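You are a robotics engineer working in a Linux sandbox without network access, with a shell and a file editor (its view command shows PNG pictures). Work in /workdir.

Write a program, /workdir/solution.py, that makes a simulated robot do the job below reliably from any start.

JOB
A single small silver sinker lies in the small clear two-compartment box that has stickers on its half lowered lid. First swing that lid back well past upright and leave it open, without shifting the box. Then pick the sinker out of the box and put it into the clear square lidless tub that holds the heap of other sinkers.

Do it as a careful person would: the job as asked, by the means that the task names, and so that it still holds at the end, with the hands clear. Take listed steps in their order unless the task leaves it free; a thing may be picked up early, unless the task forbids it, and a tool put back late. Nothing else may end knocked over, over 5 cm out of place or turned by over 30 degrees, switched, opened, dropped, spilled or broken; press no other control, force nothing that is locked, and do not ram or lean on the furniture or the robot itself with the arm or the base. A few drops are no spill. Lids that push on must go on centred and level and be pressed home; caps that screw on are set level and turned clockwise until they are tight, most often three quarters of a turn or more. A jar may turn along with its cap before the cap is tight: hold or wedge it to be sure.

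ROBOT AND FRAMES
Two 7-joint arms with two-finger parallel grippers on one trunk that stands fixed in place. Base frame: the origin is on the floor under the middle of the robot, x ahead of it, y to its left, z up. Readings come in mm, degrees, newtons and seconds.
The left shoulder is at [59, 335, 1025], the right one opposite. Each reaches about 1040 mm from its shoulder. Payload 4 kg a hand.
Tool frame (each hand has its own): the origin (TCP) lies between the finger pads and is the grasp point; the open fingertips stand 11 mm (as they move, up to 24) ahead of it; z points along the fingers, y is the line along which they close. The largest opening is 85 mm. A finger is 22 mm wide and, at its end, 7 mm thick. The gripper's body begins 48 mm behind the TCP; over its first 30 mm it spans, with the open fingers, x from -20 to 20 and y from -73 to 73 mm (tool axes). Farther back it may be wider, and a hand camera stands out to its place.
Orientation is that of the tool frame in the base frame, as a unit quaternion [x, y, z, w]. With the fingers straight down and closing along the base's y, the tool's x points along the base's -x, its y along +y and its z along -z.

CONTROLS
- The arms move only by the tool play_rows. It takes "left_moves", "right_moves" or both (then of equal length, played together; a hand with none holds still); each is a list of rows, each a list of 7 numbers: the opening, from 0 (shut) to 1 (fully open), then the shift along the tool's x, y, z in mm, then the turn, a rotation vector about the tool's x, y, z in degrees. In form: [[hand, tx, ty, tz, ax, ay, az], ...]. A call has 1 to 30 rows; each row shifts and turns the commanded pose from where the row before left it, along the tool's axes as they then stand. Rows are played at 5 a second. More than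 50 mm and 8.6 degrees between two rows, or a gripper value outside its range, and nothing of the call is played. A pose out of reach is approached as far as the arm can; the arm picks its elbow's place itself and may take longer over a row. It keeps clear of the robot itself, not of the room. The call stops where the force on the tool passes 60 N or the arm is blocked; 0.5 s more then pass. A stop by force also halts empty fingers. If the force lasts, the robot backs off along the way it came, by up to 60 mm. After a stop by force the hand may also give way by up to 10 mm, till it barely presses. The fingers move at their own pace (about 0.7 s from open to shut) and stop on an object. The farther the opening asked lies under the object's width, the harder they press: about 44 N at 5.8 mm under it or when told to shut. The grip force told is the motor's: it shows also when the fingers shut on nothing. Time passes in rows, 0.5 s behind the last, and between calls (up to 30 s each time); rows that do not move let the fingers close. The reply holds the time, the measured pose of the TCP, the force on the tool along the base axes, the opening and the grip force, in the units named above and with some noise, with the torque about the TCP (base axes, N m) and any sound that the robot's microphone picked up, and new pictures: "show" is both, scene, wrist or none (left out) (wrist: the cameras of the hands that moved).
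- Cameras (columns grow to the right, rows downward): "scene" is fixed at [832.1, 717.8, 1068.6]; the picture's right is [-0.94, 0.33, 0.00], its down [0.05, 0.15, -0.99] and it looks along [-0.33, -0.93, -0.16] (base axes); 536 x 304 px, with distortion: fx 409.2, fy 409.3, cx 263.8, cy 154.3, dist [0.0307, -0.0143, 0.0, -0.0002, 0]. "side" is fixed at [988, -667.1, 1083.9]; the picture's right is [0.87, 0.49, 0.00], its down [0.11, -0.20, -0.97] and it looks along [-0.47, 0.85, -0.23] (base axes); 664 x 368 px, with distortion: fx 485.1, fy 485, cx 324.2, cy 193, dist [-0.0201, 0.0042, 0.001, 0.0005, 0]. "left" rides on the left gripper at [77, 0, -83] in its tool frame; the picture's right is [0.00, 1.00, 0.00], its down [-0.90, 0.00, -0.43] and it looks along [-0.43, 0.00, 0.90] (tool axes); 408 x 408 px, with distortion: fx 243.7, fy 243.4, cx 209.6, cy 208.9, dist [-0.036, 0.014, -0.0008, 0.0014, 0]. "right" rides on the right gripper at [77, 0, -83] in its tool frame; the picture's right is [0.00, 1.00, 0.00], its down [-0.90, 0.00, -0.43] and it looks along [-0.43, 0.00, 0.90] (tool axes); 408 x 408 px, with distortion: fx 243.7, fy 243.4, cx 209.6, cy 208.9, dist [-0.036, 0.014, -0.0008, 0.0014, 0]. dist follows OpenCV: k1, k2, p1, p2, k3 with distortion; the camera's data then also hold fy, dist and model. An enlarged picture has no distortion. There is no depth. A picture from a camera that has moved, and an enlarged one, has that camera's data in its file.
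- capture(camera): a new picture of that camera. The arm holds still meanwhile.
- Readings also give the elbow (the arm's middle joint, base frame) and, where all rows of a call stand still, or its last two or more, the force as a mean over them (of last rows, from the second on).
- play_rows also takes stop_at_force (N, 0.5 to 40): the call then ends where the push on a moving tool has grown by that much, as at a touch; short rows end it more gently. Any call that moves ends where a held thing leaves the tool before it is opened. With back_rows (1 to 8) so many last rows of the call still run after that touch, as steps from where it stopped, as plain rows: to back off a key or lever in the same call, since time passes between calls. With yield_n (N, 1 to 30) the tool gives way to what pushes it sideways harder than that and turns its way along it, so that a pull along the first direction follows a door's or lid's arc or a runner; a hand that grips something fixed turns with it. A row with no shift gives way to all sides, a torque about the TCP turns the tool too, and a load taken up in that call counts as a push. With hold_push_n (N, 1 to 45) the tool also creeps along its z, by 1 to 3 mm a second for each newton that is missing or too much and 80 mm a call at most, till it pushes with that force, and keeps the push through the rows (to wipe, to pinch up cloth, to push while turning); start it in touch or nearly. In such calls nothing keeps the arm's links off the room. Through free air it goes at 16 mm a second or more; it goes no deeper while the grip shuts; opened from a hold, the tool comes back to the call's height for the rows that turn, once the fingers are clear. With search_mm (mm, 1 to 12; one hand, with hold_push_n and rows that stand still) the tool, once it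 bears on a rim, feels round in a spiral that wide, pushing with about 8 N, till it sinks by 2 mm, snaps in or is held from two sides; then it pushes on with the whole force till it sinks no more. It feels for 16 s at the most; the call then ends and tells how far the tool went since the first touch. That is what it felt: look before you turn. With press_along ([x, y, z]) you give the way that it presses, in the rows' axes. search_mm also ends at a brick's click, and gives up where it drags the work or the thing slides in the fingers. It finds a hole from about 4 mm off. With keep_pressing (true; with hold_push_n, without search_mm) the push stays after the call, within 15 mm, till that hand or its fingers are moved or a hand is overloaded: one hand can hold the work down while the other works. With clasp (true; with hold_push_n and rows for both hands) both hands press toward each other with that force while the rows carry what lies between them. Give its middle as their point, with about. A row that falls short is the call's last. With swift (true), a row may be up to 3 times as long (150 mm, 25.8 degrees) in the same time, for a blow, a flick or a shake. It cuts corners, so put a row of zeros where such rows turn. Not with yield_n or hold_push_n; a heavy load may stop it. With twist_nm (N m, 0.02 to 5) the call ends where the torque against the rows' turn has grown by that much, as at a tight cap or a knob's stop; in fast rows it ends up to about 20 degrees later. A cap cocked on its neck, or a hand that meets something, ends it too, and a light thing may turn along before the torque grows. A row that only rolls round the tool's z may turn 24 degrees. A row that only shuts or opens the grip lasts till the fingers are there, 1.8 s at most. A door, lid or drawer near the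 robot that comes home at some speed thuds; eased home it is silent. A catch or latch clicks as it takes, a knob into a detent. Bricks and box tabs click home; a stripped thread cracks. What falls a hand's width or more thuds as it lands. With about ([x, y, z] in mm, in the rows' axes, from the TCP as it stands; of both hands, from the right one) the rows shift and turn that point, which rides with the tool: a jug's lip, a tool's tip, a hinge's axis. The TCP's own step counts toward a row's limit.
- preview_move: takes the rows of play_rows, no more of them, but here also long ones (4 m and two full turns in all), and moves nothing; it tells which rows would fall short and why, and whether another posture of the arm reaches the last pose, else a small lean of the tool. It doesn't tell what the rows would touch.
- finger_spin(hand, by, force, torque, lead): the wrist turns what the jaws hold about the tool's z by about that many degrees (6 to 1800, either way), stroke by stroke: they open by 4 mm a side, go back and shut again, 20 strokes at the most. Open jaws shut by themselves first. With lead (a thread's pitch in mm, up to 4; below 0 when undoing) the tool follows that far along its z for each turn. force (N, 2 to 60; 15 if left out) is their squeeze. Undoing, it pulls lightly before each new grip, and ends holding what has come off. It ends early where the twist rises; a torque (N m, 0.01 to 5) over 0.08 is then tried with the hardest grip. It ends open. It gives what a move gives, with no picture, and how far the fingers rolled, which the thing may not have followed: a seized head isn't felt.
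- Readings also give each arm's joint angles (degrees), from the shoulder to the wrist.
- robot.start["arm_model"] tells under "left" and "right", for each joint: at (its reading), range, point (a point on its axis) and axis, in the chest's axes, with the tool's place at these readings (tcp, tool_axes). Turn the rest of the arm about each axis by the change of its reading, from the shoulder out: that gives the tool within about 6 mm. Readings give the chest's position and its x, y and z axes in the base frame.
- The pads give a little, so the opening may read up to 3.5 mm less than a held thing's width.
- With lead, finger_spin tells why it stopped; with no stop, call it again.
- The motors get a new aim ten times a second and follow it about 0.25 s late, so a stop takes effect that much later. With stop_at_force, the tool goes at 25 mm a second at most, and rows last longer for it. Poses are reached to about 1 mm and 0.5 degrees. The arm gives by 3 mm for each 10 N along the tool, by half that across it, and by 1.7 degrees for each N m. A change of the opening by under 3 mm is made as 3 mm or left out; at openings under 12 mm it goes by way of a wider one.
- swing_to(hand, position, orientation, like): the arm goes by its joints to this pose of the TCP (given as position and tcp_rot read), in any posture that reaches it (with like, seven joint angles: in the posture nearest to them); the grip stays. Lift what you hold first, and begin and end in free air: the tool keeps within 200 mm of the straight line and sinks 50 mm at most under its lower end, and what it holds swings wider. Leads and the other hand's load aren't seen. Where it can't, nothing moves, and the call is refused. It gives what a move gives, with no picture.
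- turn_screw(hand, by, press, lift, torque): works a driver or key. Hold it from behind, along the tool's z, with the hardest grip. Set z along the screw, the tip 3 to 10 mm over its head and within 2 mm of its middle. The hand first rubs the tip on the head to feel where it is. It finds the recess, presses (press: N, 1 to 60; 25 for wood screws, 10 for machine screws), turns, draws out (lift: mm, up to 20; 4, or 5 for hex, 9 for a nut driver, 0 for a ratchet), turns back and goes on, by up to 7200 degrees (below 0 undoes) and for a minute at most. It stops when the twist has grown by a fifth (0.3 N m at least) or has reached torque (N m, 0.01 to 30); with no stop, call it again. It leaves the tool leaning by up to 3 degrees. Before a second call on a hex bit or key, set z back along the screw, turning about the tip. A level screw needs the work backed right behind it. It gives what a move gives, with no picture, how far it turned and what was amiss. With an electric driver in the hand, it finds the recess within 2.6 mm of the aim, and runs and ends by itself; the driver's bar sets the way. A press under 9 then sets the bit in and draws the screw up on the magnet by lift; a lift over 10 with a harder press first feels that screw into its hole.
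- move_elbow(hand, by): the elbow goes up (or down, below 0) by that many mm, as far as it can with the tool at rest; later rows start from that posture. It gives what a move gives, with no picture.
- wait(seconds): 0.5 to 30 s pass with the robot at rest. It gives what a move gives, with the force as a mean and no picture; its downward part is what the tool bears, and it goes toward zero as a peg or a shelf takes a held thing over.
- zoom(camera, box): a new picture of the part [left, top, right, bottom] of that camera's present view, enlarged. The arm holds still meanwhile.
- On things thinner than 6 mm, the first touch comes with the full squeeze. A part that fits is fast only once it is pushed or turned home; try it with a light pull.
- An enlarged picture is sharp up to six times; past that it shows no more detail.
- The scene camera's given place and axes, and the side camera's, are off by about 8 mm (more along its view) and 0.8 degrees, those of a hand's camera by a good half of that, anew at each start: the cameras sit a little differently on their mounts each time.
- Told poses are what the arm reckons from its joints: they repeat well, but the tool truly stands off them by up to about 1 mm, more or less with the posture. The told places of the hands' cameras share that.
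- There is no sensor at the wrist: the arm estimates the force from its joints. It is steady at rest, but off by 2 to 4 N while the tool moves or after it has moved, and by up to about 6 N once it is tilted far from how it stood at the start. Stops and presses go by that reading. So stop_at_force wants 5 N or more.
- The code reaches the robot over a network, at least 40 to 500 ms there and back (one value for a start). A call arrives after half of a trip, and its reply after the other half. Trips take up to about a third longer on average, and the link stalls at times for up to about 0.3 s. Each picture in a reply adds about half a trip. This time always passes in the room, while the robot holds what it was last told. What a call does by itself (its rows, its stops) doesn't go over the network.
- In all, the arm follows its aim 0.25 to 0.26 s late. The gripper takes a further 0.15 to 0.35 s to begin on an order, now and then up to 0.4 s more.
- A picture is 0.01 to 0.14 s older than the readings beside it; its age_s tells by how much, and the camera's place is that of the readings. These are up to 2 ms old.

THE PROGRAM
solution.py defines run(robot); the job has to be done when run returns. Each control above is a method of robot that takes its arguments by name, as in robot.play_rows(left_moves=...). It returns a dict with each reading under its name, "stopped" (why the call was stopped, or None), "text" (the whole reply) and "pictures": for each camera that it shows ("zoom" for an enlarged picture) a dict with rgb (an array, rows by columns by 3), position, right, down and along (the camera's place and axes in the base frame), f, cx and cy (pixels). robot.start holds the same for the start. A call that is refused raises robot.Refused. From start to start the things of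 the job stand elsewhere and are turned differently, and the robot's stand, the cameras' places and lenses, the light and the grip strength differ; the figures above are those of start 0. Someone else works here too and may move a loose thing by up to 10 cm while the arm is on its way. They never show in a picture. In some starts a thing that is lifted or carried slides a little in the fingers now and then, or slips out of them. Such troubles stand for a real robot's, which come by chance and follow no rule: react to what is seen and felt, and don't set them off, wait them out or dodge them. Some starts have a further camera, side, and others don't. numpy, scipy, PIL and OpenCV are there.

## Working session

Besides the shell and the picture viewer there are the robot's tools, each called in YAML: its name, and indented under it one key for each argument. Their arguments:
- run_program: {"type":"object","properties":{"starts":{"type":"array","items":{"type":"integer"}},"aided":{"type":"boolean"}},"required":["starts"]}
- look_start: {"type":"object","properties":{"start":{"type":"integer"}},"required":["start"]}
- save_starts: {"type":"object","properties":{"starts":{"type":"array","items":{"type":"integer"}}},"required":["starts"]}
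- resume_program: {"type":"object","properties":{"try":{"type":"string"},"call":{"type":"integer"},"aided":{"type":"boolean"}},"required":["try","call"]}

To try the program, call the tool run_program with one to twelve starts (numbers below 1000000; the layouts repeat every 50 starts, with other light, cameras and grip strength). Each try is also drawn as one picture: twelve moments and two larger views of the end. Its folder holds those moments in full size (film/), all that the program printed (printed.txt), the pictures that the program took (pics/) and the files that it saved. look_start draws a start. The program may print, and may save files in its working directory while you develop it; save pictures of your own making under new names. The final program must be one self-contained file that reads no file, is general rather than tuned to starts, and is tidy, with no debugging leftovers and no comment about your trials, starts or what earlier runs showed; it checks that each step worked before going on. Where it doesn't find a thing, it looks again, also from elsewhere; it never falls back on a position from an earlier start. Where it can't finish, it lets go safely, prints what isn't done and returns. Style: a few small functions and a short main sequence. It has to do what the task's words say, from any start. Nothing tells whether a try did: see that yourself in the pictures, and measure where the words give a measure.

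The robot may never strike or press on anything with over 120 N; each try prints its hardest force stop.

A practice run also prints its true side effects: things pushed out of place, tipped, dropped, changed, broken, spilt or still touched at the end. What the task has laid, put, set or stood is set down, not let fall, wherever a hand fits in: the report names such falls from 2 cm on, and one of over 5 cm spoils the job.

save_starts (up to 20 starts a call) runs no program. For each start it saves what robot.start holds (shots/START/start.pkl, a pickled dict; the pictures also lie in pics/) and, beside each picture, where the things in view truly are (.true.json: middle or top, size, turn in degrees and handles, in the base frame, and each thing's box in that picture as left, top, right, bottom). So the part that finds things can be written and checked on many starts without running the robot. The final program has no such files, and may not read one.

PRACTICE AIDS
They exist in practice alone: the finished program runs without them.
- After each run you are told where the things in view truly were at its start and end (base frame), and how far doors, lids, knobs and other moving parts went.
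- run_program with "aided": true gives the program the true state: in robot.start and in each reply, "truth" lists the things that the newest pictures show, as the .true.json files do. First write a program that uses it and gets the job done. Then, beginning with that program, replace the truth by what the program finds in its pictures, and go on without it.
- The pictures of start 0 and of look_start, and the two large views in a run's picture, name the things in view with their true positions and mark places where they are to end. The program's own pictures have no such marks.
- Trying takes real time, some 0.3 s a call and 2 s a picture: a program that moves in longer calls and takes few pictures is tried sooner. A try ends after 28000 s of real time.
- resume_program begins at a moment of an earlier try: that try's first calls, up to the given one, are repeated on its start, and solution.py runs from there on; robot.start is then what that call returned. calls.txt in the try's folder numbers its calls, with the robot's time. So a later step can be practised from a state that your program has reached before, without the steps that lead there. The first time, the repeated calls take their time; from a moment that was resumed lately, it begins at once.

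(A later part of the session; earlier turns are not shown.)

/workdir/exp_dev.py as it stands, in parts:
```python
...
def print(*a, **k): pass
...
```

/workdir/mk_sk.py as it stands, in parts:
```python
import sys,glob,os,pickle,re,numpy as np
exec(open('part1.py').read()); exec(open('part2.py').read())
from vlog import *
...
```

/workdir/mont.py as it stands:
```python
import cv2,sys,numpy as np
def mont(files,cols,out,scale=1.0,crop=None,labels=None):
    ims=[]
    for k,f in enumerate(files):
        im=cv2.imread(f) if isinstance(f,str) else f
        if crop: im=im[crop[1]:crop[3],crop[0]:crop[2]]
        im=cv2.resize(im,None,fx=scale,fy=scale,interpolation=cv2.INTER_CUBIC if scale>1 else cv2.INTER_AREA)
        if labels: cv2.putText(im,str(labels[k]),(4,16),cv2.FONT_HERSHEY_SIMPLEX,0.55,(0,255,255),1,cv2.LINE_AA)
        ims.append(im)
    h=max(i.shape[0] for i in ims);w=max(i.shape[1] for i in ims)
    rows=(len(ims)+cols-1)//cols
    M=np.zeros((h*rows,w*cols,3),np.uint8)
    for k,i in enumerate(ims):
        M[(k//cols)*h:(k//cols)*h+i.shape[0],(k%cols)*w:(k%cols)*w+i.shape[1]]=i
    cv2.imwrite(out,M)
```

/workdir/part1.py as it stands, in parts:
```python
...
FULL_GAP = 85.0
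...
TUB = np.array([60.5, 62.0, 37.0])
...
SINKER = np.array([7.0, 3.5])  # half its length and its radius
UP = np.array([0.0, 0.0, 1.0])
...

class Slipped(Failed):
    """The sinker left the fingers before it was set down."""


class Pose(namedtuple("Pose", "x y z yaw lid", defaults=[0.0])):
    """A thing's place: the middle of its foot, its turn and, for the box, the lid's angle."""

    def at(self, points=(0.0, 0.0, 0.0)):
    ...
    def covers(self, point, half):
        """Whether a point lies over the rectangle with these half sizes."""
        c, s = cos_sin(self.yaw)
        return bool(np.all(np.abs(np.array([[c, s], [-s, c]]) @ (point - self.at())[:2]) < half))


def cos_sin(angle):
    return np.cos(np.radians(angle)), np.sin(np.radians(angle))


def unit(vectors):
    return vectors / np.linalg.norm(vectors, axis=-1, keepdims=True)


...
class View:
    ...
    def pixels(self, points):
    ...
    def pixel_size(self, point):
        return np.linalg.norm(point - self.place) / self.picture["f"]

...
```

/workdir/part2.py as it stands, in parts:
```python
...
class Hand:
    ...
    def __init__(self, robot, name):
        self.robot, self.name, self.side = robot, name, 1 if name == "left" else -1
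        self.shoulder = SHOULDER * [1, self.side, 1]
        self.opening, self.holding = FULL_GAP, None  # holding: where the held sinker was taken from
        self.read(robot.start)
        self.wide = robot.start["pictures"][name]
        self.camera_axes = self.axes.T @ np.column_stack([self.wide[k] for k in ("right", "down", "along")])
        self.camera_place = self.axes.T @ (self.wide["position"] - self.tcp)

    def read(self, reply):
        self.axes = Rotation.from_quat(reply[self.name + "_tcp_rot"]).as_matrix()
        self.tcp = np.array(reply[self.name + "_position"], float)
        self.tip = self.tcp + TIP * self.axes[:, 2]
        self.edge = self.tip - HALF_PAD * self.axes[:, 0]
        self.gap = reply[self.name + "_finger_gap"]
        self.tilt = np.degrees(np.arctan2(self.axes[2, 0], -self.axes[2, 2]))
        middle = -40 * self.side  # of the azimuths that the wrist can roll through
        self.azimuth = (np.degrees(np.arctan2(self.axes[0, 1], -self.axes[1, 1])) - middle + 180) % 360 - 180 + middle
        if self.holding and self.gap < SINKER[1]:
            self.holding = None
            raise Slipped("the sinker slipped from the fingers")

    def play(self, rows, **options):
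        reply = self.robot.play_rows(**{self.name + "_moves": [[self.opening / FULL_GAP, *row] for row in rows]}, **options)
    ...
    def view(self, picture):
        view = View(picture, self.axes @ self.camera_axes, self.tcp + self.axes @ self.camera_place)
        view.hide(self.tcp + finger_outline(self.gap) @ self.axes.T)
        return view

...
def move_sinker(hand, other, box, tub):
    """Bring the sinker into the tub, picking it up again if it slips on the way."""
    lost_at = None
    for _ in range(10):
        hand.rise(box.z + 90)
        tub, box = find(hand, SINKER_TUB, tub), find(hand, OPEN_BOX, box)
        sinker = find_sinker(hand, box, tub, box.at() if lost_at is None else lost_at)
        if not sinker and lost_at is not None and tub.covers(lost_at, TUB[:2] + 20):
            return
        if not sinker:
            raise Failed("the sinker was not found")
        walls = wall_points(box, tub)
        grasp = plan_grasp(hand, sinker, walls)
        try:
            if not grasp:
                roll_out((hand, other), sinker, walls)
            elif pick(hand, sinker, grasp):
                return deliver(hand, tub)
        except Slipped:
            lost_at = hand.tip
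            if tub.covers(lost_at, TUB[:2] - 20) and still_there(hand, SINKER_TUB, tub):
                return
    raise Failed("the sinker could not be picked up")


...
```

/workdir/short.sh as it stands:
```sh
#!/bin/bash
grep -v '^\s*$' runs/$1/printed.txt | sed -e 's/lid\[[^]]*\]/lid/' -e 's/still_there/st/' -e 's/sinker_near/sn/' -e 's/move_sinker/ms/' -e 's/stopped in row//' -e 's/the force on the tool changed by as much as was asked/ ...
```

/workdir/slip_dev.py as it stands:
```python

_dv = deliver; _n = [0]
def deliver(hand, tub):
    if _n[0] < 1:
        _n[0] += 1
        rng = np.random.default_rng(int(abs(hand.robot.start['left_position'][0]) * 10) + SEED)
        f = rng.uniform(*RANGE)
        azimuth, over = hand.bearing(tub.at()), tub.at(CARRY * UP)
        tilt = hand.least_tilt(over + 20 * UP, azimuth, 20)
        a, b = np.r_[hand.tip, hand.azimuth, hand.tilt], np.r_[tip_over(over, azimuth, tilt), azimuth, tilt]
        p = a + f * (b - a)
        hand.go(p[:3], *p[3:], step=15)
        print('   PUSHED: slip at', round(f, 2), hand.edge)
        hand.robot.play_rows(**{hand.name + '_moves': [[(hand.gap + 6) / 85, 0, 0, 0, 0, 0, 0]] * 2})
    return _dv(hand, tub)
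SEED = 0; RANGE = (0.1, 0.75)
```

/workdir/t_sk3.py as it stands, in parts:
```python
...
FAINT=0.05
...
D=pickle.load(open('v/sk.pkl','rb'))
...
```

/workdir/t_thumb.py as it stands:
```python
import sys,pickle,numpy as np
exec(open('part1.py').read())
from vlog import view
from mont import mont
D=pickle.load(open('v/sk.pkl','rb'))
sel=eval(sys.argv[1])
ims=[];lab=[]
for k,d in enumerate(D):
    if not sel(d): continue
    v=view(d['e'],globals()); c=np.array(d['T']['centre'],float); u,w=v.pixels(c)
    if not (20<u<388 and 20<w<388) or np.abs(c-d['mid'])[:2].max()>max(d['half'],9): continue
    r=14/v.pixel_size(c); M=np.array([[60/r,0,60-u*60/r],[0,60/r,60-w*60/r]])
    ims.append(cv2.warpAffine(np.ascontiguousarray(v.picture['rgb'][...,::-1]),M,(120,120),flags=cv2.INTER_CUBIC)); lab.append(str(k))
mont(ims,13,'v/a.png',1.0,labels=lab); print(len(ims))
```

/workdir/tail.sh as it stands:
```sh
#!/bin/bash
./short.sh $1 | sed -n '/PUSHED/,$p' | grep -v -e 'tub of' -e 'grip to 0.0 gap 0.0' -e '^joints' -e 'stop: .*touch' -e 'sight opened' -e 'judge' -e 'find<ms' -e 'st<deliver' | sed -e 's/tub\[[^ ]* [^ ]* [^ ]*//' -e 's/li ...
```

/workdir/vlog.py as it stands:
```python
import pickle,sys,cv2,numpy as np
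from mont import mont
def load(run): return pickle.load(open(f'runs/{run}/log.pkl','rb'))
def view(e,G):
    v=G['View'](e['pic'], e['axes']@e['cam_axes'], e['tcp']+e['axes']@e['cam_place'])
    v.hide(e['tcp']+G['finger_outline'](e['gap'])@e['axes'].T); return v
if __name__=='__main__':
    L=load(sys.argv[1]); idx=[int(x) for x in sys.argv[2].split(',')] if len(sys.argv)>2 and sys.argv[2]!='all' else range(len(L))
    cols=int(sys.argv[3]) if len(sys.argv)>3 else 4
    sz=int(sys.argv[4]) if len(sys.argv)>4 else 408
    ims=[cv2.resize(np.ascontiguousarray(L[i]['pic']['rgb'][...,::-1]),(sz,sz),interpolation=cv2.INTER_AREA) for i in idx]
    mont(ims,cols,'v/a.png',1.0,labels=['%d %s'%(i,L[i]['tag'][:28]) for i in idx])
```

```bash
cd /workdir && for r in 201 203 206 212 215 224; do echo "=== $r"; ./tail.sh 031_start$r | grep -v -e 'grip to' -e 'sinker_spots ()' | cut -c1-140 | head -24; done
```

```text
=== 201
   PUSHED: slip at 0.26 [692.9   2.4 807.1]
  #12 r st<ms<run t=127.7 edge [ 678.3 -234.1  806.8] az 9 tilt 20 gap 0.0 | sinker[555, -248, 764]/-36.0 
  #13 r find<check_end<run t=134.8 edge [636.7  68.  895.1] az 35 tilt 25 gap 0.0 | sinker[555, -248, 764]/-36.0  box[699, 119, 775]/-90.0
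Done: the lid is open and the sinker is in the tub.
=== 203
   PUSHED: slip at 0.58 [812.1 -88.5 807.5]
  #12 r st<ms<run t=111.6 edge [ 821.6 -141.1  808.7] az 14 tilt 20 gap 0.0 | sinker[801, -91, 767]/-19.0 
  #13 r find<check_end<run t=117.0 edge [727.6 -18.6 897.6] az 26 tilt 25 gap 0.0 | sinker[801, -91, 767]/-19.0  box[799, 20, 775]/-90.0
Done: the lid is open and the sinker is in the tub.
=== 206
   PUSHED: slip at 0.36 [716.2 -95.2 806.7]
  #12 r st<ms<run t=124.0 edge [ 657.9 -323.4  806.4] az 1 tilt 20 gap 0.0 | sinker[698, -122, 764]/45.0 
  #13 r find<check_end<run t=132.2 edge [683.5  29.2 894.9] az 30 tilt 25 gap 0.0 | sinker[698, -122, 764]/45.0  box[750, 68, 775]/-90.0
Done: the lid is open and the sinker is in the tub.
=== 212
   PUSHED: slip at 0.64 [ 719.8 -131.7  805.3]
  #12 r st<ms<run t=126.7 edge [ 703.3 -222.8  805.1] az 10 tilt 20 gap 0.0 | sinker[-321, 1081, 7]/145.0 
  #13 r find<check_end<run t=133.5 edge [681.8  27.7 887.1] az 30 tilt 25 gap 0.0 | sinker[-376, 1148, 4]/170.0  box[749, 70, 775]/-90.0
Done: the lid is open and the sinker is in the tub.
=== 215
   PUSHED: slip at 0.17 [746.8   5.5 806.4]
  #12 r st<ms<run t=117.5 edge [ 737.6 -141.8  806.3] az 16 tilt 20 gap 0.0 | sinker[741, -40, 764]/-111.0 
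  #13 r find<check_end<run t=123.9 edge [681.7  27.  898.5] az 30 tilt 25 gap 0.0 | sinker[741, -40, 764]/-111.0  box[749, 70, 775]/-90.0
Done: the lid is open and the sinker is in the tub.
=== 224
   PUSHED: slip at 0.62 [ 737.  -134.4  805.1]
  #12 r st<ms<run t=145.0 edge [ 732.2 -235.3  806.2] az 8 tilt 20 gap 0.0 | sinker[740, -132, 764]/-142.0 
  #13 r find<check_end<run t=153.4 edge [681.8  31.5 896.7] az 30 tilt 25 gap 0.0 | sinker[740, -132, 764]/-142.0  box[748, 70, 775]/-90.0
Done: the lid is open and the sinker is in the tub.
```

```bash
cd /workdir && python - <<'EOF'
s=open('part1.py').read()
s=s.replace('''class Slipped(Failed):
    """The sinker left the fingers before it was set down."""
''','''class Slipped(Failed):
    """The sinker left the fingers before it was set down."""

    def __init__(self, where):
        super().__init__("the sinker slipped from the fingers")
        self.where = where
''')
open('part1.py','w').write(s)
s=open('part2.py').read()
s=s.replace('''        self.opening, self.holding = FULL_GAP, None  # holding: where the held sinker was taken from
''','''        self.opening = FULL_GAP
        self.holding = self.held_at = None  # where the held sinker was taken from, and where it was last felt
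''')
s=s.replace('''        if self.holding and self.gap < SINKER[1]:
            self.holding = None
            raise Slipped("the sinker slipped from the fingers")
''','''        if self.holding and self.gap < SINKER[1]:
            self.holding = None
            raise Slipped(self.tip if reply["stopped"] else self.held_at)
        self.held_at = self.tip
''')
s=s.replace('''        if not sinker and lost_at is not None and tub.covers(lost_at, TUB[:2] + 20):
            return
''','''        if not sinker and lost_at is not None and tub.covers(lost_at, TUB[:2]):
            return
''')
s=s.replace('''        except Slipped:
            lost_at = hand.tip
''','''        except Slipped as slip:
            lost_at = slip.where
''')
open('part2.py','w').write(s)
EOF
cat part1.py part2.py devlog.py slip_dev.py > solution.py
```

```text
(no output)
```

run_program:
  starts: [201,203,206,215,224]
  aided: true

```text
start 201: the program ran to its end; ended at 285 s after 177 calls; force stops 0; side effects: spare sinker was let fall 5 cm into its place; picture: runs/032_start201/film.png
truly, at the start (base frame, mm): labelled sorting box lid middle [717.0, 120.0, 826.0], turned to 44.9 degrees (shut 0.0, open 182.0); spare sinker middle [700.0, 87.0, 767.0], turned -90.0 degrees; sinker tub middle [679.0, -234.0, 778.0], turned 12.0 degrees; sinker middle [631.0, -220.0, 767.0], turned -100.0 degrees; sinker middle [640.0, -207.0, 767.0], turned -116.0 degrees; sinker middle [635.0, -239.0, 767.0], turned -112.0 degrees; sinker middle [644.0, -229.0, 767.0], turned -28.0 degrees; sinker middle [649.0, -215.0, 767.0], turned -93.0 degrees; sinker middle [652.0, -193.0, 767.0], turned 51.0 degrees; sinker middle [645.0, -243.0, 767.0], turned -159.0 degrees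; sinker middle [648.0, -252.0, 767.0], turned -166.0 degrees; sinker middle [663.0, -193.0, 767.0], turned 82.0 degrees; sinker middle [663.0, -211.0, 767.0], turned 24.0 degrees; sinker middle [658.0, -239.0, 767.0], turned -47.0 degrees; sinker middle [651.0, -268.0, 767.0], turned -64.0 degrees; sinker middle [665.0, -228.0, 767.0], turned -87.0 degrees
truly, at the end (base frame, mm): labelled sorting box lid middle [791.0, 119.0, 802.0], turned to 157.9 degrees (shut 0.0, open 182.0); spare sinker middle [701.0, 18.0, 764.0], turned 45.0 degrees; sinker tub middle [679.0, -234.0, 778.0], turned 12.0 degrees; sinker middle [635.0, -239.0, 767.0], turned -112.0 degrees; sinker middle [651.0, -268.0, 767.0], turned -64.0 degrees; sinker middle [648.0, -252.0, 767.0], turned -166.0 degrees; sinker middle [631.0, -220.0, 767.0], turned -100.0 degrees; sinker middle [645.0, -243.0, 767.0], turned -159.0 degrees; sinker middle [644.0, -229.0, 767.0], turned -28.0 degrees; sinker middle [666.0, -278.0, 767.0], turned -63.0 degrees; sinker middle [662.0, -262.0, 767.0], turned 79.0 degrees; sinker middle [658.0, -239.0, 767.0], turned -47.0 degrees; sinker middle [640.0, -207.0, 767.0], turned -116.0 degrees; sinker middle [674.0, -266.0, 767.0], turned 40.0 degrees; sinker middle [649.0, -215.0, 767.0], turned -93.0 degrees; sinker middle [678.0, -277.0, 767.0], turned -115.0 degrees
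truly, parts that move: labelled sorting box lid turns from 0 (shut) to 182 (open) degrees: 44.9 at the start, 44.9 to 157.9 on the way, 157.9 at the end; pliers handle turns from 0 (shut) to 28 (open) degrees: 0 at the start, 0 to 0 on the way, 0 at the end; swivel box lid turns from 0 (shut) to 182 (open) degrees: -0 at the start, -0 to -0 on the way, -0 at the end

start 203: the program ran to its end; ended at 252 s after 175 calls; force stops 0; side effects: spare sinker was let fall 4 cm into its place; picture: runs/032_start203/film.png
truly, at the start (base frame, mm): labelled sorting box lid middle [817.0, 20.0, 826.0], turned to 44.9 degrees (shut 0.0, open 182.0); sinker tub middle [821.0, -143.0, 778.0], turned -169.0 degrees
truly, at the end (base frame, mm): labelled sorting box lid middle [890.0, 19.0, 804.0], turned to 156.3 degrees (shut 0.0, open 182.0); spare sinker middle [798.0, -95.0, 767.0], turned 53.0 degrees; sinker tub middle [821.0, -143.0, 778.0], turned -169.0 degrees
truly, parts that move: labelled sorting box lid turns from 0 (shut) to 182 (open) degrees: 44.9 at the start, 44.9 to 156.3 on the way, 156.3 at the end

start 206: the program ran to its end; ended at 304 s after 215 calls; force stops 0; side effects: spare sinker was let fall 4 cm into its place; picture: runs/032_start206/film.png
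truly, at the start (base frame, mm): labelled sorting box lid middle [767.0, 70.0, 826.0], turned to 44.9 degrees (shut 0.0, open 182.0); sinker tub middle [660.0, -324.0, 778.0], turned -152.0 degrees; sinker middle [622.0, -292.0, 767.0], turned -70.0 degrees; sinker middle [638.0, -278.0, 767.0], turned -123.0 degrees; sinker middle [621.0, -306.0, 767.0], turned -169.0 degrees; sinker middle [635.0, -290.0, 767.0], turned 0.0 degrees; sinker middle [623.0, -318.0, 767.0], turned 9.0 degrees; sinker middle [649.0, -282.0, 767.0], turned 82.0 degrees; sinker middle [643.0, -298.0, 767.0], turned 22.0 degrees; sinker middle [639.0, -311.0, 767.0], turned -156.0 degrees; sinker middle [660.0, -278.0, 767.0], turned 133.0 degrees; sinker middle [656.0, -292.0, 767.0], turned -123.0 degrees; sinker middle [635.0, -325.0, 767.0], turned 16.0 degrees; sinker middle [632.0, -337.0, 767.0], turned -170.0 degrees; sinker middle [648.0, -319.0, 767.0], turned -61.0 degrees; sinker middle [669.0, -292.0, 767.0], turned -85.0 degrees
truly, at the end (base frame, mm): labelled sorting box lid middle [839.0, 70.0, 803.0], turned to 157.0 degrees (shut 0.0, open 182.0); spare sinker middle [730.0, -65.0, 764.0], turned -112.0 degrees; sinker tub middle [660.0, -324.0, 778.0], turned -152.0 degrees; sinker middle [621.0, -306.0, 767.0], turned -169.0 degrees; sinker middle [623.0, -318.0, 767.0], turned 9.0 degrees; sinker middle [622.0, -292.0, 767.0], turned -70.0 degrees; sinker middle [632.0, -337.0, 767.0], turned -170.0 degrees; sinker middle [635.0, -325.0, 767.0], turned 16.0 degrees; sinker middle [635.0, -290.0, 767.0], turned 0.0 degrees; sinker middle [639.0, -311.0, 767.0], turned -156.0 degrees; sinker middle [644.0, -342.0, 767.0], turned 13.0 degrees; sinker middle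 [643.0, -298.0, 767.0], turned 22.0 degrees; sinker middle [638.0, -278.0, 767.0], turned -123.0 degrees; sinker middle [648.0, -319.0, 767.0], turned -61.0 degrees; sinker middle [651.0, -350.0, 767.0], turned 41.0 degrees; sinker middle [649.0, -282.0, 767.0], turned 82.0 degrees
truly, parts that move: labelled sorting box lid turns from 0 (shut) to 182 (open) degrees: 44.9 at the start, 44.9 to 157 on the way, 157 at the end; pliers handle turns from 0 (shut) to 28 (open) degrees: 0 at the start, 0 to 0 on the way, 0 at the end; swivel box lid turns from 0 (shut) to 182 (open) degrees: -0 at the start, -0 to -0 on the way, -0 at the end

start 215: the program ran to its end; ended at 286 s after 220 calls; force stops 0; side effects: spare sinker was let fall 3 cm into its place; picture: runs/032_start215/film.png
truly, at the start (base frame, mm): labelled sorting box lid middle [767.0, 70.0, 826.0], turned to 44.9 degrees (shut 0.0, open 182.0); sinker tub middle [740.0, -143.0, 778.0], turned 145.0 degrees; sinker middle [710.0, -177.0, 767.0], turned 133.0 degrees; sinker middle [712.0, -156.0, 767.0], turned -3.0 degrees; sinker middle [713.0, -147.0, 767.0], turned -22.0 degrees; sinker middle [718.0, -168.0, 767.0], turned -65.0 degrees; sinker middle [716.0, -137.0, 767.0], turned -50.0 degrees; sinker middle [721.0, -183.0, 767.0], turned -145.0 degrees; sinker middle [716.0, -124.0, 767.0], turned 127.0 degrees; sinker middle [729.0, -191.0, 767.0], turned -176.0 degrees; sinker middle [730.0, -161.0, 767.0], turned -18.0 degrees; sinker middle [732.0, -151.0, 767.0], turned 130.0 degrees; sinker middle [734.0, -171.0, 767.0], turned 157.0 degrees; sinker middle [728.0, -121.0, 767.0], turned -47.0 degrees; sinker middle [728.0, -108.0, 767.0], turned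 -54.0 degrees; sinker middle [739.0, -130.0, 767.0], turned -124.0 degrees
truly, at the end (base frame, mm): labelled sorting box lid middle [840.0, 70.0, 804.0], turned to 155.7 degrees (shut 0.0, open 182.0); spare sinker middle [738.0, -6.0, 764.0], turned 93.0 degrees; sinker tub middle [740.0, -143.0, 778.0], turned 145.0 degrees; sinker middle [710.0, -177.0, 767.0], turned 133.0 degrees; sinker middle [721.0, -183.0, 767.0], turned -145.0 degrees; sinker middle [729.0, -191.0, 767.0], turned -176.0 degrees; sinker middle [718.0, -168.0, 767.0], turned -65.0 degrees; sinker middle [712.0, -156.0, 767.0], turned -3.0 degrees; sinker middle [713.0, -147.0, 767.0], turned -22.0 degrees; sinker middle [734.0, -171.0, 767.0], turned 157.0 degrees; sinker middle [747.0, -190.0, 767.0], turned 17.0 degrees; sinker middle [730.0, -161.0, 767.0], turned -18.0 degrees; sinker middle [716.0, -137.0, 767.0], turned -50.0 degrees; sinker middle [746.0, -178.0, 767.0], turned 41.0 degrees; sinker middle [732.0, -151.0, 767.0], turned 130.0 degrees; sinker middle [716.0, -124.0, 767.0], turned 127.0 degrees
truly, parts that move: labelled sorting box lid turns from 0 (shut) to 182 (open) degrees: 44.9 at the start, 44.9 to 155.7 on the way, 155.7 at the end

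start 224: the program ran to its end; ended at 379 s after 215 calls; force stops 0; side effects: spare sinker was let fall 4 cm into its place; picture: runs/032_start224/film.png
truly, at the start (base frame, mm): labelled sorting box lid middle [767.0, 70.0, 826.0], turned to 44.9 degrees (shut 0.0, open 182.0); sinker tub middle [734.0, -236.0, 778.0], turned -52.0 degrees; sinker middle [692.0, -226.0, 767.0], turned -127.0 degrees; sinker middle [689.0, -244.0, 767.0], turned -126.0 degrees; sinker middle [704.0, -216.0, 767.0], turned 130.0 degrees; sinker middle [709.0, -199.0, 767.0], turned -175.0 degrees; sinker middle [701.0, -233.0, 767.0], turned 16.0 degrees; sinker middle [695.0, -255.0, 767.0], turned -178.0 degrees; sinker middle [711.0, -210.0, 767.0], turned 137.0 degrees; sinker middle [693.0, -266.0, 767.0], turned -23.0 degrees; sinker middle [703.0, -246.0, 767.0], turned -23.0 degrees; sinker middle [725.0, -187.0, 767.0], turned -164.0 degrees; sinker middle [723.0, -203.0, 767.0], turned -91.0 degrees; sinker middle [714.0, -236.0, 767.0], turned 70.0 degrees; sinker middle [720.0, -220.0, 767.0], turned -110.0 degrees; sinker middle [705.0, -267.0, 767.0], turned 100.0 degrees
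truly, at the end (base frame, mm): labelled sorting box lid middle [841.0, 70.0, 803.0], turned to 157.0 degrees (shut 0.0, open 182.0); spare sinker middle [739.0, -133.0, 764.0], turned -131.0 degrees; sinker tub middle [734.0, -236.0, 778.0], turned -52.0 degrees; sinker middle [693.0, -266.0, 767.0], turned -23.0 degrees; sinker middle [689.0, -244.0, 767.0], turned -126.0 degrees; sinker middle [695.0, -255.0, 767.0], turned -178.0 degrees; sinker middle [705.0, -267.0, 767.0], turned 100.0 degrees; sinker middle [709.0, -279.0, 767.0], turned 30.0 degrees; sinker middle [692.0, -226.0, 767.0], turned -127.0 degrees; sinker middle [703.0, -246.0, 767.0], turned -23.0 degrees; sinker middle [701.0, -233.0, 767.0], turned 16.0 degrees; sinker middle [711.0, -258.0, 767.0], turned 123.0 degrees; sinker middle [724.0, -278.0, 767.0], turned -69.0 degrees; sinker middle [704.0, -216.0, 767.0], turned 130.0 degrees; sinker middle [714.0, -236.0, 767.0], turned 70.0 degrees; sinker middle [725.0, -259.0, 767.0], turned -55.0 degrees
truly, parts that move: labelled sorting box lid turns from 0 (shut) to 182 (open) degrees: 44.9 at the start, 44.9 to 157 on the way, 157 at the end
```

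```bash
cd /workdir && for r in 201 203 206 215 224; do echo "=== $r"; ./tail.sh 032_start$r | grep -v -e 'grip to' -e 'sinker_spots' -e 'find_sinker<ms<run' | cut -c1-130 | tail -14; done
```

```text
=== 201
  #32 r sn<find_sinker<ms t=197.3 edge [716.8  54.  885. ] az 31 tilt 25 gap 0.0 | sinker[701, 18, 764]/45.0  box[700, 119, 775]/-
  #33 r sn<find_sinker<ms t=198.8 edge [716.8  54.  885. ] az 31 tilt 25 gap 0.0 | sinker[701, 18, 764]/45.0  box[700, 119, 775]/-
  #38 r sn<find_sinker<ms t=220.8 edge [801.6 -25.1 885.5] az 23 tilt 25 gap 0.0 | sinker[701, 18, 764]/45.0  box[700, 119, 775]/-
  #39 r sn<find_sinker<ms t=222.3 edge [801.6 -25.2 885.5] az 23 tilt 25 gap 0.0 | sinker[701, 18, 764]/45.0  box[700, 119, 775]/-
  #40 r sn<find_sinker<ms t=223.8 edge [801.6 -25.1 885.5] az 23 tilt 25 gap 0.0 | sinker[701, 18, 764]/45.0  box[700, 119, 775]/-
  #46 r sn<find_sinker<ms t=252.3 edge [ 705.3 -191.   885.7] az 13 tilt 25 gap 0.0 | sinker[701, 18, 764]/45.0 
  #47 r sn<find_sinker<ms t=253.8 edge [ 705.3 -191.   885.7] az 13 tilt 25 gap 0.0 | sinker[701, 18, 764]/45.0 
  #48 r sn<find_sinker<ms t=255.3 edge [ 705.3 -191.   885.7] az 13 tilt 25 gap 0.0 | sinker[701, 18, 764]/45.0 
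  #50 r sn<find_sinker<ms t=263.0 edge [723.4 136.8 885. ] az 35 tilt 25 gap 0.0 | sinker[701, 18, 764]/45.0  box[700, 119, 775]/-
  #52 r sn<find_sinker<ms t=269.4 edge [ 798.1 -107.7  885.6] az 17 tilt 25 gap 0.0 | sinker[701, 18, 764]/45.0 
  #53 r sn<find_sinker<ms t=270.9 edge [ 798.  -107.6  885.6] az 17 tilt 25 gap 0.0 | sinker[701, 18, 764]/45.0 
  #54 r sn<find_sinker<ms t=272.4 edge [ 798.1 -107.7  885.6] az 17 tilt 25 gap 0.0 | sinker[701, 18, 764]/45.0 
  #56 r sn<find_sinker<ms t=278.1 edge [800.1  56.3 882.8] az 28 tilt 27 gap 0.0 | sinker[701, 18, 764]/45.0  box[700, 119, 775]/-
Not done: the sinker was not found
=== 203
  #34 r sn<find_sinker<ms t=179.8 edge [ 826.7 -192.   889.3] az 11 tilt 25 gap 0.0 | sinker[798, -95, 767]/53.0 
  #36 r sn<find_sinker<ms t=184.9 edge [831.6 -28.1 889. ] az 22 tilt 25 gap 0.0 | sinker[798, -95, 767]/53.0  box[800, 20, 775]/-
  #38 r sn<find_sinker<ms t=191.5 edge [ 563.4 -117.7  886.9] az 23 tilt 25 gap 0.0 | sinker[798, -95, 767]/53.0 
  #39 r sn<find_sinker<ms t=192.7 edge [ 563.4 -117.7  886.9] az 23 tilt 25 gap 0.0 | sinker[798, -95, 767]/53.0 
  #40 r sn<find_sinker<ms t=193.9 edge [ 563.4 -117.7  886.9] az 23 tilt 25 gap 0.0 | sinker[798, -95, 767]/53.0 
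  #43 r sn<find_sinker<ms t=205.2 edge [748.   51.4 888.4] az 30 tilt 25 gap 0.0 | sinker[798, -95, 767]/53.0  box[800, 20, 775]/-
  #45 r sn<find_sinker<ms t=211.2 edge [ 559.2 -199.3  889.1] az 16 tilt 25 gap 0.0 | sinker[798, -95, 767]/53.0 
  #46 r sn<find_sinker<ms t=212.4 edge [ 559.2 -199.3  889.1] az 16 tilt 25 gap 0.0 | sinker[798, -95, 767]/53.0 
  #47 r sn<find_sinker<ms t=213.6 edge [ 559.2 -199.3  889.1] az 16 tilt 25 gap 0.0 | sinker[798, -95, 767]/53.0 
  #49 r sn<find_sinker<ms t=218.4 edge [569.  -38.6 888.5] az 30 tilt 25 gap 0.0 | sinker[798, -95, 767]/53.0  box[800, 20, 775]/-
  #53 r sn<find_sinker<ms t=236.6 edge [ 825.6 -271.2  887.2] az 5 tilt 25 gap 0.0 | sinker[798, -95, 767]/53.0 
  #54 r sn<find_sinker<ms t=237.8 edge [ 825.6 -271.2  887.2] az 5 tilt 25 gap 0.0 | sinker[798, -95, 767]/53.0 
  #56 r find<check_end<run t=246.2 edge [727.8 -18.  897.6] az 26 tilt 25 gap 0.0 | sinker[798, -95, 767]/53.0  box[800, 20, 775]/
Done: the lid is open and the sinker is in the tub.
=== 206
  #57 r sn<find_sinker<ms t=249.1 edge [470.8 -45.2 882.2] az 35 tilt 25 gap 0.0 | sinker[730, -65, 764]/-112.0  box[749, 70, 775]
  #61 r sn<find_sinker<ms t=265.7 edge [ 726.5 -274.8  881.2] az 5 tilt 25 gap 0.0 | sinker[730, -65, 764]/-112.0 
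  #62 r sn<find_sinker<ms t=267.2 edge [ 726.5 -274.8  881.2] az 5 tilt 25 gap 0.0 | sinker[730, -65, 764]/-112.0 
  #63 r sn<find_sinker<ms t=268.6 edge [ 726.5 -274.8  881.2] az 5 tilt 25 gap 0.0 | sinker[730, -65, 764]/-112.0 
  #65 r sn<find_sinker<ms t=276.3 edge [738.5  51.  881.6] az 30 tilt 25 gap 0.0 | sinker[730, -65, 764]/-112.0  box[749, 70, 775]
  #66 r sn<find_sinker<ms t=277.8 edge [738.5  51.  881.7] az 30 tilt 25 gap 0.0 | sinker[730, -65, 764]/-112.0  box[749, 70, 775]
  #67 r sn<find_sinker<ms t=279.2 edge [738.5  51.  881.6] az 30 tilt 25 gap 0.0 | sinker[730, -65, 764]/-112.0  box[749, 70, 775]
  #69 r sn<find_sinker<ms t=285.6 edge [ 818.5 -192.9  882. ] az 10 tilt 25 gap 0.0 | sinker[730, -65, 764]/-112.0 
  #70 r sn<find_sinker<ms t=287.0 edge [ 818.5 -192.9  882. ] az 10 tilt 25 gap 0.0 | sinker[730, -65, 764]/-112.0 
  #71 r sn<find_sinker<ms t=288.5 edge [ 818.5 -192.9  882. ] az 10 tilt 25 gap 0.0 | sinker[730, -65, 764]/-112.0 
  #73 r sn<find_sinker<ms t=294.1 edge [823.  -28.2 882.5] az 22 tilt 25 gap 0.0 | sinker[730, -65, 764]/-112.0  box[749, 70, 775]
  #74 r sn<find_sinker<ms t=295.6 edge [823.  -28.2 882.5] az 22 tilt 25 gap 0.0 | sinker[730, -65, 764]/-112.0  box[749, 70, 775]
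  #75 r sn<find_sinker<ms t=297.1 edge [823.  -28.2 882.5] az 22 tilt 25 gap 0.0 | sinker[730, -65, 764]/-112.0  box[749, 70, 775]
Not done: the sinker was not found
=== 215
  #60 r sn<find_sinker<ms t=235.4 edge [ 497.8 -114.4  888. ] az 27 tilt 25 gap 0.0 | sinker[738, -6, 764]/93.0 
  #61 r sn<find_sinker<ms t=236.6 edge [ 497.8 -114.4  888. ] az 27 tilt 25 gap 0.0 | sinker[738, -6, 764]/93.0 
  #63 r sn<find_sinker<ms t=241.5 edge [508.7  47.3 889. ] az 40 tilt 25 gap 0.0 | sinker[738, -6, 764]/93.0  box[750, 70, 775]/-9
  #64 r sn<find_sinker<ms t=242.8 edge [508.7  47.3 889. ] az 40 tilt 25 gap 0.0 | sinker[738, -6, 764]/93.0  box[750, 70, 775]/-9
  #65 r sn<find_sinker<ms t=244.0 edge [508.7  47.3 889. ] az 40 tilt 25 gap 0.0 | sinker[738, -6, 764]/93.0  box[750, 70, 775]/-9
  #67 r sn<find_sinker<ms t=249.6 edge [ 582.8 -190.4  889.1] az 16 tilt 25 gap 0.0 | sinker[738, -6, 764]/93.0 
  #68 r sn<find_sinker<ms t=250.8 edge [ 582.8 -190.4  889.1] az 16 tilt 25 gap 0.0 | sinker[738, -6, 764]/93.0 
  #71 r sn<find_sinker<ms t=263.2 edge [ 761.7 -185.   887.8] az 13 tilt 25 gap 0.0 | sinker[738, -6, 764]/93.0 
  #72 r sn<find_sinker<ms t=264.4 edge [ 761.7 -185.   887.8] az 13 tilt 25 gap 0.0 | sinker[738, -6, 764]/93.0 
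  #73 r sn<find_sinker<ms t=265.6 edge [ 761.7 -185.   887.8] az 13 tilt 25 gap 0.0 | sinker[738, -6, 764]/93.0 
  #76 r sn<find_sinker<ms t=277.1 edge [ 851.9 -102.2  889.1] az 16 tilt 25 gap 0.0 | sinker[738, -6, 764]/93.0 
  #77 r sn<find_sinker<ms t=278.3 edge [ 851.9 -102.2  889.1] az 16 tilt 25 gap 0.0 | sinker[738, -6, 764]/93.0 
  #78 r sn<find_sinker<ms t=279.5 edge [ 851.9 -102.1  889.1] az 16 tilt 25 gap 0.0 | sinker[738, -6, 764]/93.0 
Not done: the sinker was not found
=== 224
  #59 r sn<find_sinker<ms t=321.2 edge [583.2   8.3 883.3] az 33 tilt 25 gap 0.0 | sinker[739, -133, 764]/-131.0  box[751, 69, 775
  #61 r sn<find_sinker<ms t=329.9 edge [ 752.7 -307.9  883.5] az 2 tilt 25 gap 0.0 | sinker[739, -133, 764]/-131.0 
  #62 r sn<find_sinker<ms t=332.1 edge [ 752.7 -308.   883.5] az 2 tilt 25 gap 0.0 | sinker[739, -133, 764]/-131.0 
  #63 r sn<find_sinker<ms t=334.2 edge [ 752.7 -307.9  883.5] az 2 tilt 25 gap 0.0 | sinker[739, -133, 764]/-131.0 
  #65 r sn<find_sinker<ms t=342.6 edge [758.7  17.3 883.5] az 27 tilt 25 gap 0.0 | sinker[739, -133, 764]/-131.0  box[751, 69, 775
  #66 r sn<find_sinker<ms t=344.7 edge [758.8  17.3 883.5] az 27 tilt 25 gap 0.0 | sinker[739, -133, 764]/-131.0  box[751, 69, 775
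  #67 r sn<find_sinker<ms t=346.8 edge [758.7  17.3 883.5] az 27 tilt 25 gap 0.0 | sinker[739, -133, 764]/-131.0  box[751, 69, 775
  #69 r sn<find_sinker<ms t=354.7 edge [ 842.  -226.4  883.4] az 8 tilt 25 gap 0.0 | sinker[739, -133, 764]/-131.0 
  #70 r sn<find_sinker<ms t=356.8 edge [ 842.  -226.4  883.4] az 8 tilt 25 gap 0.0 | sinker[739, -133, 764]/-131.0 
  #71 r sn<find_sinker<ms t=358.9 edge [ 842.  -226.4  883.4] az 8 tilt 25 gap 0.0 | sinker[739, -133, 764]/-131.0 
  #73 r sn<find_sinker<ms t=366.5 edge [846.3 -63.1 884.1] az 19 tilt 25 gap 0.0 | sinker[739, -133, 764]/-131.0  box[751, 69, 775
  #74 r sn<find_sinker<ms t=368.7 edge [846.3 -63.  884.1] az 19 tilt 25 gap 0.0 | sinker[739, -133, 764]/-131.0  box[751, 69, 775
  #75 r sn<find_sinker<ms t=370.8 edge [846.3 -63.  884.1] az 19 tilt 25 gap 0.0 | sinker[739, -133, 764]/-131.0  box[751, 69, 775
Not done: the sinker was not found
```

```bash
cd /workdir && ./tail.sh 032_start206 | grep -v 'grip to' | cut -c1-150 | sed -n '1,34p'; cp v/sk.pkl v/sk_box.pkl; python mk_sk.py '032*' | head -1; python t_thumb.py 'lambda d: d["T"]["centre"][2]<766'
```

```text
   PUSHED: slip at 0.36 [714.2 -95.1 806.6]
  #14 r find_sinker<ms<run t=135.2 edge [677.5  27.4 884.7] az 30 tilt 25 gap 0.0 | sinker[730, -65, 764]/-112.0  box[749, 70, 775]/-90.0
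      sinker_spots ((0.15, [712.1   7.5 764.5 170.    0. ]), (0.14, [800.5 128.3 764.5 110.    0. ]))
  #15 r find_sinker<ms<run t=139.2 edge [665.6  75.9 885.3] az -5 tilt 25 gap 0.0 | sinker[730, -65, 764]/-112.0  box[749, 70, 775]/-90.0
      sinker_spots ((0.15, [800.5  11.9 764.5  70.    0. ]), (0.15, [798.1  66.7 764.5  20.    0. ]), (0.14, [801.3 127.5 764.5 110.    0. ]))
  #16 r find_sinker<ms<run t=144.4 edge [714.3  -6.  885.4] az 65 tilt 25 gap 0.0 | sinker[730, -65, 764]/-112.0  box[749, 70, 775]/-90.0
      sinker_spots ((0.16, [796.9  77.9 764.5  60.    0. ]), (0.15, [796.9 123.1 764.5 130.    0. ]), (0.15, [797.7  61.9 764.5 110.    0. ]))
  #17 r find_sinker<ms<run t=148.9 edge [ 643.3 -117.   882.6] az 21 tilt 25 gap 0.0 | sinker[730, -65, 764]/-112.0 
      sinker_spots ((0.27, [728.5 -65.5 761.5  60.    0. ]))
  #18 r sn<find_sinker<ms t=151.0 edge [ 643.4 -117.1  882.7] az 21 tilt 25 gap 0.0 | sinker[730, -65, 764]/-112.0 
      sinker_spots ((0.40, [728.7 -65.7 761.5  60.    0. ]))
  #19 r find_sinker<ms<run t=153.8 edge [ 553.8 -121.1  882.4] az 24 tilt 25 gap 0.0 | sinker[730, -65, 764]/-112.0 
      sinker_spots ()
  #20 r find_sinker<ms<run t=157.4 edge [ 639.1 -196.2  881.8] az 14 tilt 25 gap 0.0 | sinker[730, -65, 764]/-112.0 
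      sinker_spots ()
  #21 r find_sinker<ms<run t=161.7 edge [647.6 -34.7 882.5] az 27 tilt 25 gap 0.0 | sinker[730, -65, 764]/-112.0  box[749, 70, 775]/-90.0
      sinker_spots ((0.24, [728.5 -61.9 761.5  30.    0. ]))
  #22 r sn<find_sinker<ms t=164.2 edge [647.6 -34.7 882.5] az 27 tilt 25 gap 0.0 | sinker[730, -65, 764]/-112.0  box[749, 70, 775]/-90.0
      sinker_spots ((0.26, [727.9 -61.7 761.5  30.    0. ]), (0.25, [726.3 -66.1 761.5  90.    0. ]))
  #23 r find_sinker<ms<run t=167.2 edge [ 731.7 -113.5  882.3] az 18 tilt 25 gap 0.0 | sinker[730, -65, 764]/-112.0  box[749, 70, 775]/-90.0
      sinker_spots ((0.21, [ 842.5 -103.1  761.5  100.     0. ]), (0.19, [849.7 -90.7 761.5  10.    0. ]), (0.18, [845.3 -95.1 761.5  80.    0. ]))
  #24 r sn<find_sinker<ms t=169.3 edge [ 731.7 -113.5  882.2] az 18 tilt 25 gap 0.0 | sinker[730, -65, 764]/-112.0  box[749, 70, 775]/-90.0
      sinker_spots ((0.20, [846.7 -96.1 761.5 100.    0. ]), (0.19, [ 841.9 -102.9  761.5  110.     0. ]))
  #25 r sn<find_sinker<ms t=170.8 edge [ 731.7 -113.5  882.2] az 18 tilt 25 gap 0.0 | sinker[730, -65, 764]/-112.0  box[749, 70, 775]/-90.0
      sinker_spots ((0.22, [847.9 -92.9 761.5  30.    0. ]))
  #26 r sn<find_sinker<ms t=172.2 edge [ 731.7 -113.4  882.2] az 18 tilt 25 gap 0.0 | sinker[730, -65, 764]/-112.0  box[749, 70, 775]/-90.0
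      sinker_spots ((0.21, [844.7 -96.5 761.5  80.    0. ]), (0.21, [849.5 -90.9 761.5  20.    0. ]))
  #27 r find_sinker<ms<run t=175.8 edge [ 550.6 -200.2  882.1] az 16 tilt 25 gap 0.0 | sinker[730, -65, 764]/-112.0 
      sinker_spots ()
  #28 r find_sinker<ms<run t=179.7 edge [558.5 -39.2 882.3] az 30 tilt 25 gap 0.0 | sinker[730, -65, 764]/-112.0  box[749, 70, 775]/-90.0
      sinker_spots ((0.15, [592.5  62.9 761.5  80.    0. ]))
  #29 r sn<find_sinker<ms t=181.9 edge [558.5 -39.2 882.3] az 30 tilt 25 gap 0.0 | sinker[730, -65, 764]/-112.0  box[749, 70, 775]/-90.0
      sinker_spots ((0.15, [592.7  62.7 761.5  80.    0. ]))
  #30 r find_sinker<ms<run t=185.7 edge [ 730.  -194.2  881.7] az 12 tilt 25 gap 0.0 | sinker[730, -65, 764]/-112.0 
260
9
```

View /workdir/v/a.png

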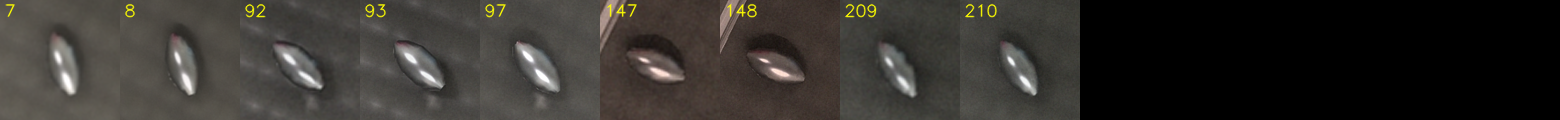

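```bash
cd /workdir && python - <<'EOF'
import pickle,numpy as np
A=pickle.load(open('v/sk_box.pkl','rb')); B=pickle.load(open('v/sk.pkl','rb'))
# table views: mark with half+0.5 so that they are listed apart
keep=[]
rng=np.random.default_rng(0)
for d in B:
    c=np.array(d['T']['centre'],float)
    near=np.abs(c-d['mid'])[:2].max()<max(d['half'],9)
    if near or d['half']<30 or rng.random()<0.3:
        d['half']+=0.5; keep.append(d)
A=[d for k,d in enumerate(A) if d['half'] in (7,4,66) and (k%2==0 or k>125)]
pickle.dump(A+keep,open('v/sk.pkl','wb')); print(len(A),len(keep))
EOF
cat > v/d5.py <<'EOF'
EPS=0.02; K=6; CORE=0.15; NEG=1.0; PAD=0.35; PW=1
def sinker_spots(view, middle, half, mm=0.4):
    points, plan = view.plan(middle + SINKER[1] * UP, half + 10, mm)
    slope = np.nan_to_num(np.gradient(plan, mm))
    steep = np.linalg.norm(slope, axis=0)
    normals = np.column_stack(cos_sin(np.arange(0, 360, 10)))
    edges = [np.tensordot(n, slope, 1) / (steep + EPS) for n in normals]
    edges = [np.log(np.float32(maximum_filter(np.where(e > 0, 1, NEG) * np.abs(e) ** K, 3)) + 0.05) for e in edges]
    yaws, scores = np.arange(0, 180, 10), []
    for c, s in zip(*cos_sin(yaws)):
        oval = np.array([[c, -s], [s, c]]) * (SINKER + PAD) / mm
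        rim = np.rint(unit(normals @ oval) @ oval.T).astype(int)
        outline = np.exp(sum(np.roll(edge, -spot, (0, 1)) for edge, spot in zip(edges, rim)) / 36)
        body = np.linalg.norm(np.tensordot(np.linalg.inv(oval), np.mgrid[-15:16, -15:16], 1), axis=0) < 0.7
        scores.append(outline * np.abs(cv2.filter2D(np.tanh(steep / CORE), -1, body / body.sum())) ** PW)
    best, yaw = np.max(scores, 0), yaws[np.argmax(scores, 0)]
    peaks = (best == maximum_filter(best, 21)) & (np.abs(points - middle)[..., :2].max(-1) <= half) & (best > FAINT)
    spots = [(best[i, j], Pose(*points[i, j, :2], middle[2], yaw[i, j])) for i, j in np.argwhere(peaks)]
    return sorted(spots, reverse=True)
EOF
for o in "NEG=0" "NEG=1" "NEG=1;K=12;EPS=0.01" "NEG=1;PAD=0;K=12;EPS=0.01"; do echo "== $o"; python t_sk3.py v/d5.py "$o" | cut -c1-150; done
```

```text
== NEG=0
4 5 true [0.72 0.76 0.77 0.79 0.8 ] med 0.77 false [0. 0. 0. 0. 0.] err mean [-0.01 -0.93  0.  ] max [0.59 2.07 0.  ]
7 134 true [0.26 0.26 0.28 0.36 0.4  0.62] med 0.63 false [0.27 0.27 0.28 0.28 0.29 0.36] err mean [-0.56  0.13 -4.2 ] max [ 2.59  3.33 38.  ]
66 121 true [0.22 0.23 0.27 0.36 0.42 0.51] med 0.46 false [0.26 0.26 0.26 0.28 0.3  0.32] err mean [-0.46  0.17 -1.8 ] max [ 2.39  2.25 25.  ]
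30s
== NEG=1
4 5 true [0.77 0.79 0.81 0.81 0.82] med 0.81 false [0. 0. 0. 0. 0.] err mean [ 0.23 -0.85  0.  ] max [0.98 2.07 0.  ]
7 134 true [0.56 0.58 0.62 0.62 0.66 0.68] med 0.69 false [0.35 0.36 0.36 0.41 0.42 0.49] err mean [-1.07 -0.3  -0.2 ] max [2.99 2.45 8.  ]
66 121 true [0.51 0.53 0.57 0.6  0.61 0.62] med 0.62 false [0.35 0.37 0.38 0.38 0.39 0.44] err mean [-1.18  0.09 -2.8 ] max [ 2.39  2.65 10.  ]
38s
== NEG=1;K=12;EPS=0.01
4 5 true [0.75 0.76 0.78 0.79 0.8 ] med 0.78 false [0. 0. 0. 0. 0.] err mean [ 0.23 -0.85  0.  ] max [0.98 2.07 0.  ]
7 134 true [0.51 0.53 0.58 0.59 0.63 0.65] med 0.65 false [0.28 0.29 0.29 0.31 0.35 0.43] err mean [-1.12 -0.33  0.47] max [2.99 2.45 8.  ]
66 121 true [0.48 0.48 0.53 0.55 0.57 0.58] med 0.57 false [0.29 0.29 0.3  0.3  0.31 0.38] err mean [-1.14  0.01 -1.8 ] max [ 2.39  2.65 10.  ]
30s
== NEG=1;PAD=0;K=12;EPS=0.01
4 5 true [0.75 0.77 0.77 0.8  0.8 ] med 0.77 false [0. 0. 0. 0. 0.] err mean [-0.25 -0.77  0.  ] max [0.59 2.07 0.  ]
7 134 true [0.57 0.58 0.63 0.64 0.65 0.67] med 0.67 false [0.31 0.31 0.32 0.37 0.39 0.5 ] err mean [-1.25 -0.43 -0.2 ] max [ 3.39  2.27 10.  ]
66 121 true [0.51 0.56 0.58 0.59 0.59 0.61] med 0.60 false [0.31 0.31 0.31 0.31 0.32 0.39] err mean [-1.58  0.13 -0.8 ] max [ 3.59  3.05 10.  ]
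30sTraceback (most recent call last):
  File "<stdin>", line 2, in <module>
AttributeError: Can't get attribute 'Pose' on <module '__main__' from '<stdin>'>
```

```bash
cd /workdir && cat > merge_sk.py <<'EOF'
import pickle,numpy as np
exec(open('part1.py').read())
A=pickle.load(open('v/sk_box.pkl','rb')); B=pickle.load(open('v/sk_table.pkl','rb'))
keep=[]
rng=np.random.default_rng(0)
for d in B:
    c=np.array(d['T']['centre'],float)
    near=np.abs(c-d['mid'])[:2].max()<max(d['half'],9)
    if c[2]<766 and (near or d['half']<30 or rng.random()<0.3):
        d['half']+=0.5; keep.append(d)
A=[d for k,d in enumerate(A) if d['half'] in (7,4,66) and (k%2==0 or k>125)]
pickle.dump(A+keep,open('v/sk.pkl','wb')); print(len(A),len(keep))
EOF
[ -f v/sk_table.pkl ] || cp v/sk.pkl v/sk_table.pkl; python merge_sk.py
cat >> t_sk3.py <<'EOF'
if '-p' in sys.argv:
    from mont import mont
    ims=[];lab=[]
    def th(k,c,txt):
        d=D[k]; v=view(d['e'],globals()); u,w=v.pixels(c); r=14/v.pixel_size(c); M=np.array([[60/r,0,60-u*60/r],[0,60/r,60-w*60/r]])
        ims.append(cv2.warpAffine(np.ascontiguousarray(v.picture['rgb'][...,::-1]),M,(120,120),flags=cv2.INTER_CUBIC)); lab.append(txt)
    for k in np.argsort(np.nan_to_num(A[:,0],nan=9))[:10]: th(k,np.array(D[k]['T']['centre'],float),'T%g %.2f'%(D[k]['half'],A[k,0]))
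    for k in np.argsort(-A[:,1])[:20]: th(k,np.r_[A[k,5:7],D[k]['mid'][2]+3.5],'F%g %.2f'%(D[k]['half'],A[k,1]))
    mont(ims,10,'v/a.png',1.0,labels=lab)
EOF
python t_sk3.py v/d5.py "NEG=1;K=12;EPS=0.01" -p | cut -c1-150
```

```text
102 135
4 14 true [0.76 0.77 0.78 0.78 0.78 0.78] med 0.78 false [0. 0. 0. 0. 0. 0.] err mean [ 0.02  0.04 -0.46] max [1.19 2.43 4.  ]
7 30 true [0.7  0.7  0.71 0.71 0.71 0.71] med 0.73 false [0.   0.   0.   0.11 0.12 0.13] err mean [-0.2  -0.06  0.  ] max [1.35 2.43 7.  ]
7.5 108 true [0.51 0.53 0.58 0.59 0.65  nan] med 0.58 false [0.28 0.28 0.29 0.31 0.35 0.43] err mean [-1.45 -0.36  1.4 ] max [2.03 0.79 8.  ]
66 58 true [0.   0.26 0.48 0.49 0.49 0.51] med 0.61 false [0.23 0.24 0.26 0.26 0.28 0.31] err mean [-1.15  0.78  0.62] max [ 2.93  2.73 10.  ]
66.5 27 true [0.47 0.58 0.58 0.58  nan  nan] med 0.58 false [0.23 0.23 0.24 0.24 0.28 0.31] err mean [-1.39 -0.18  1.25] max [2.33 1.09 5.  ]
24s
```

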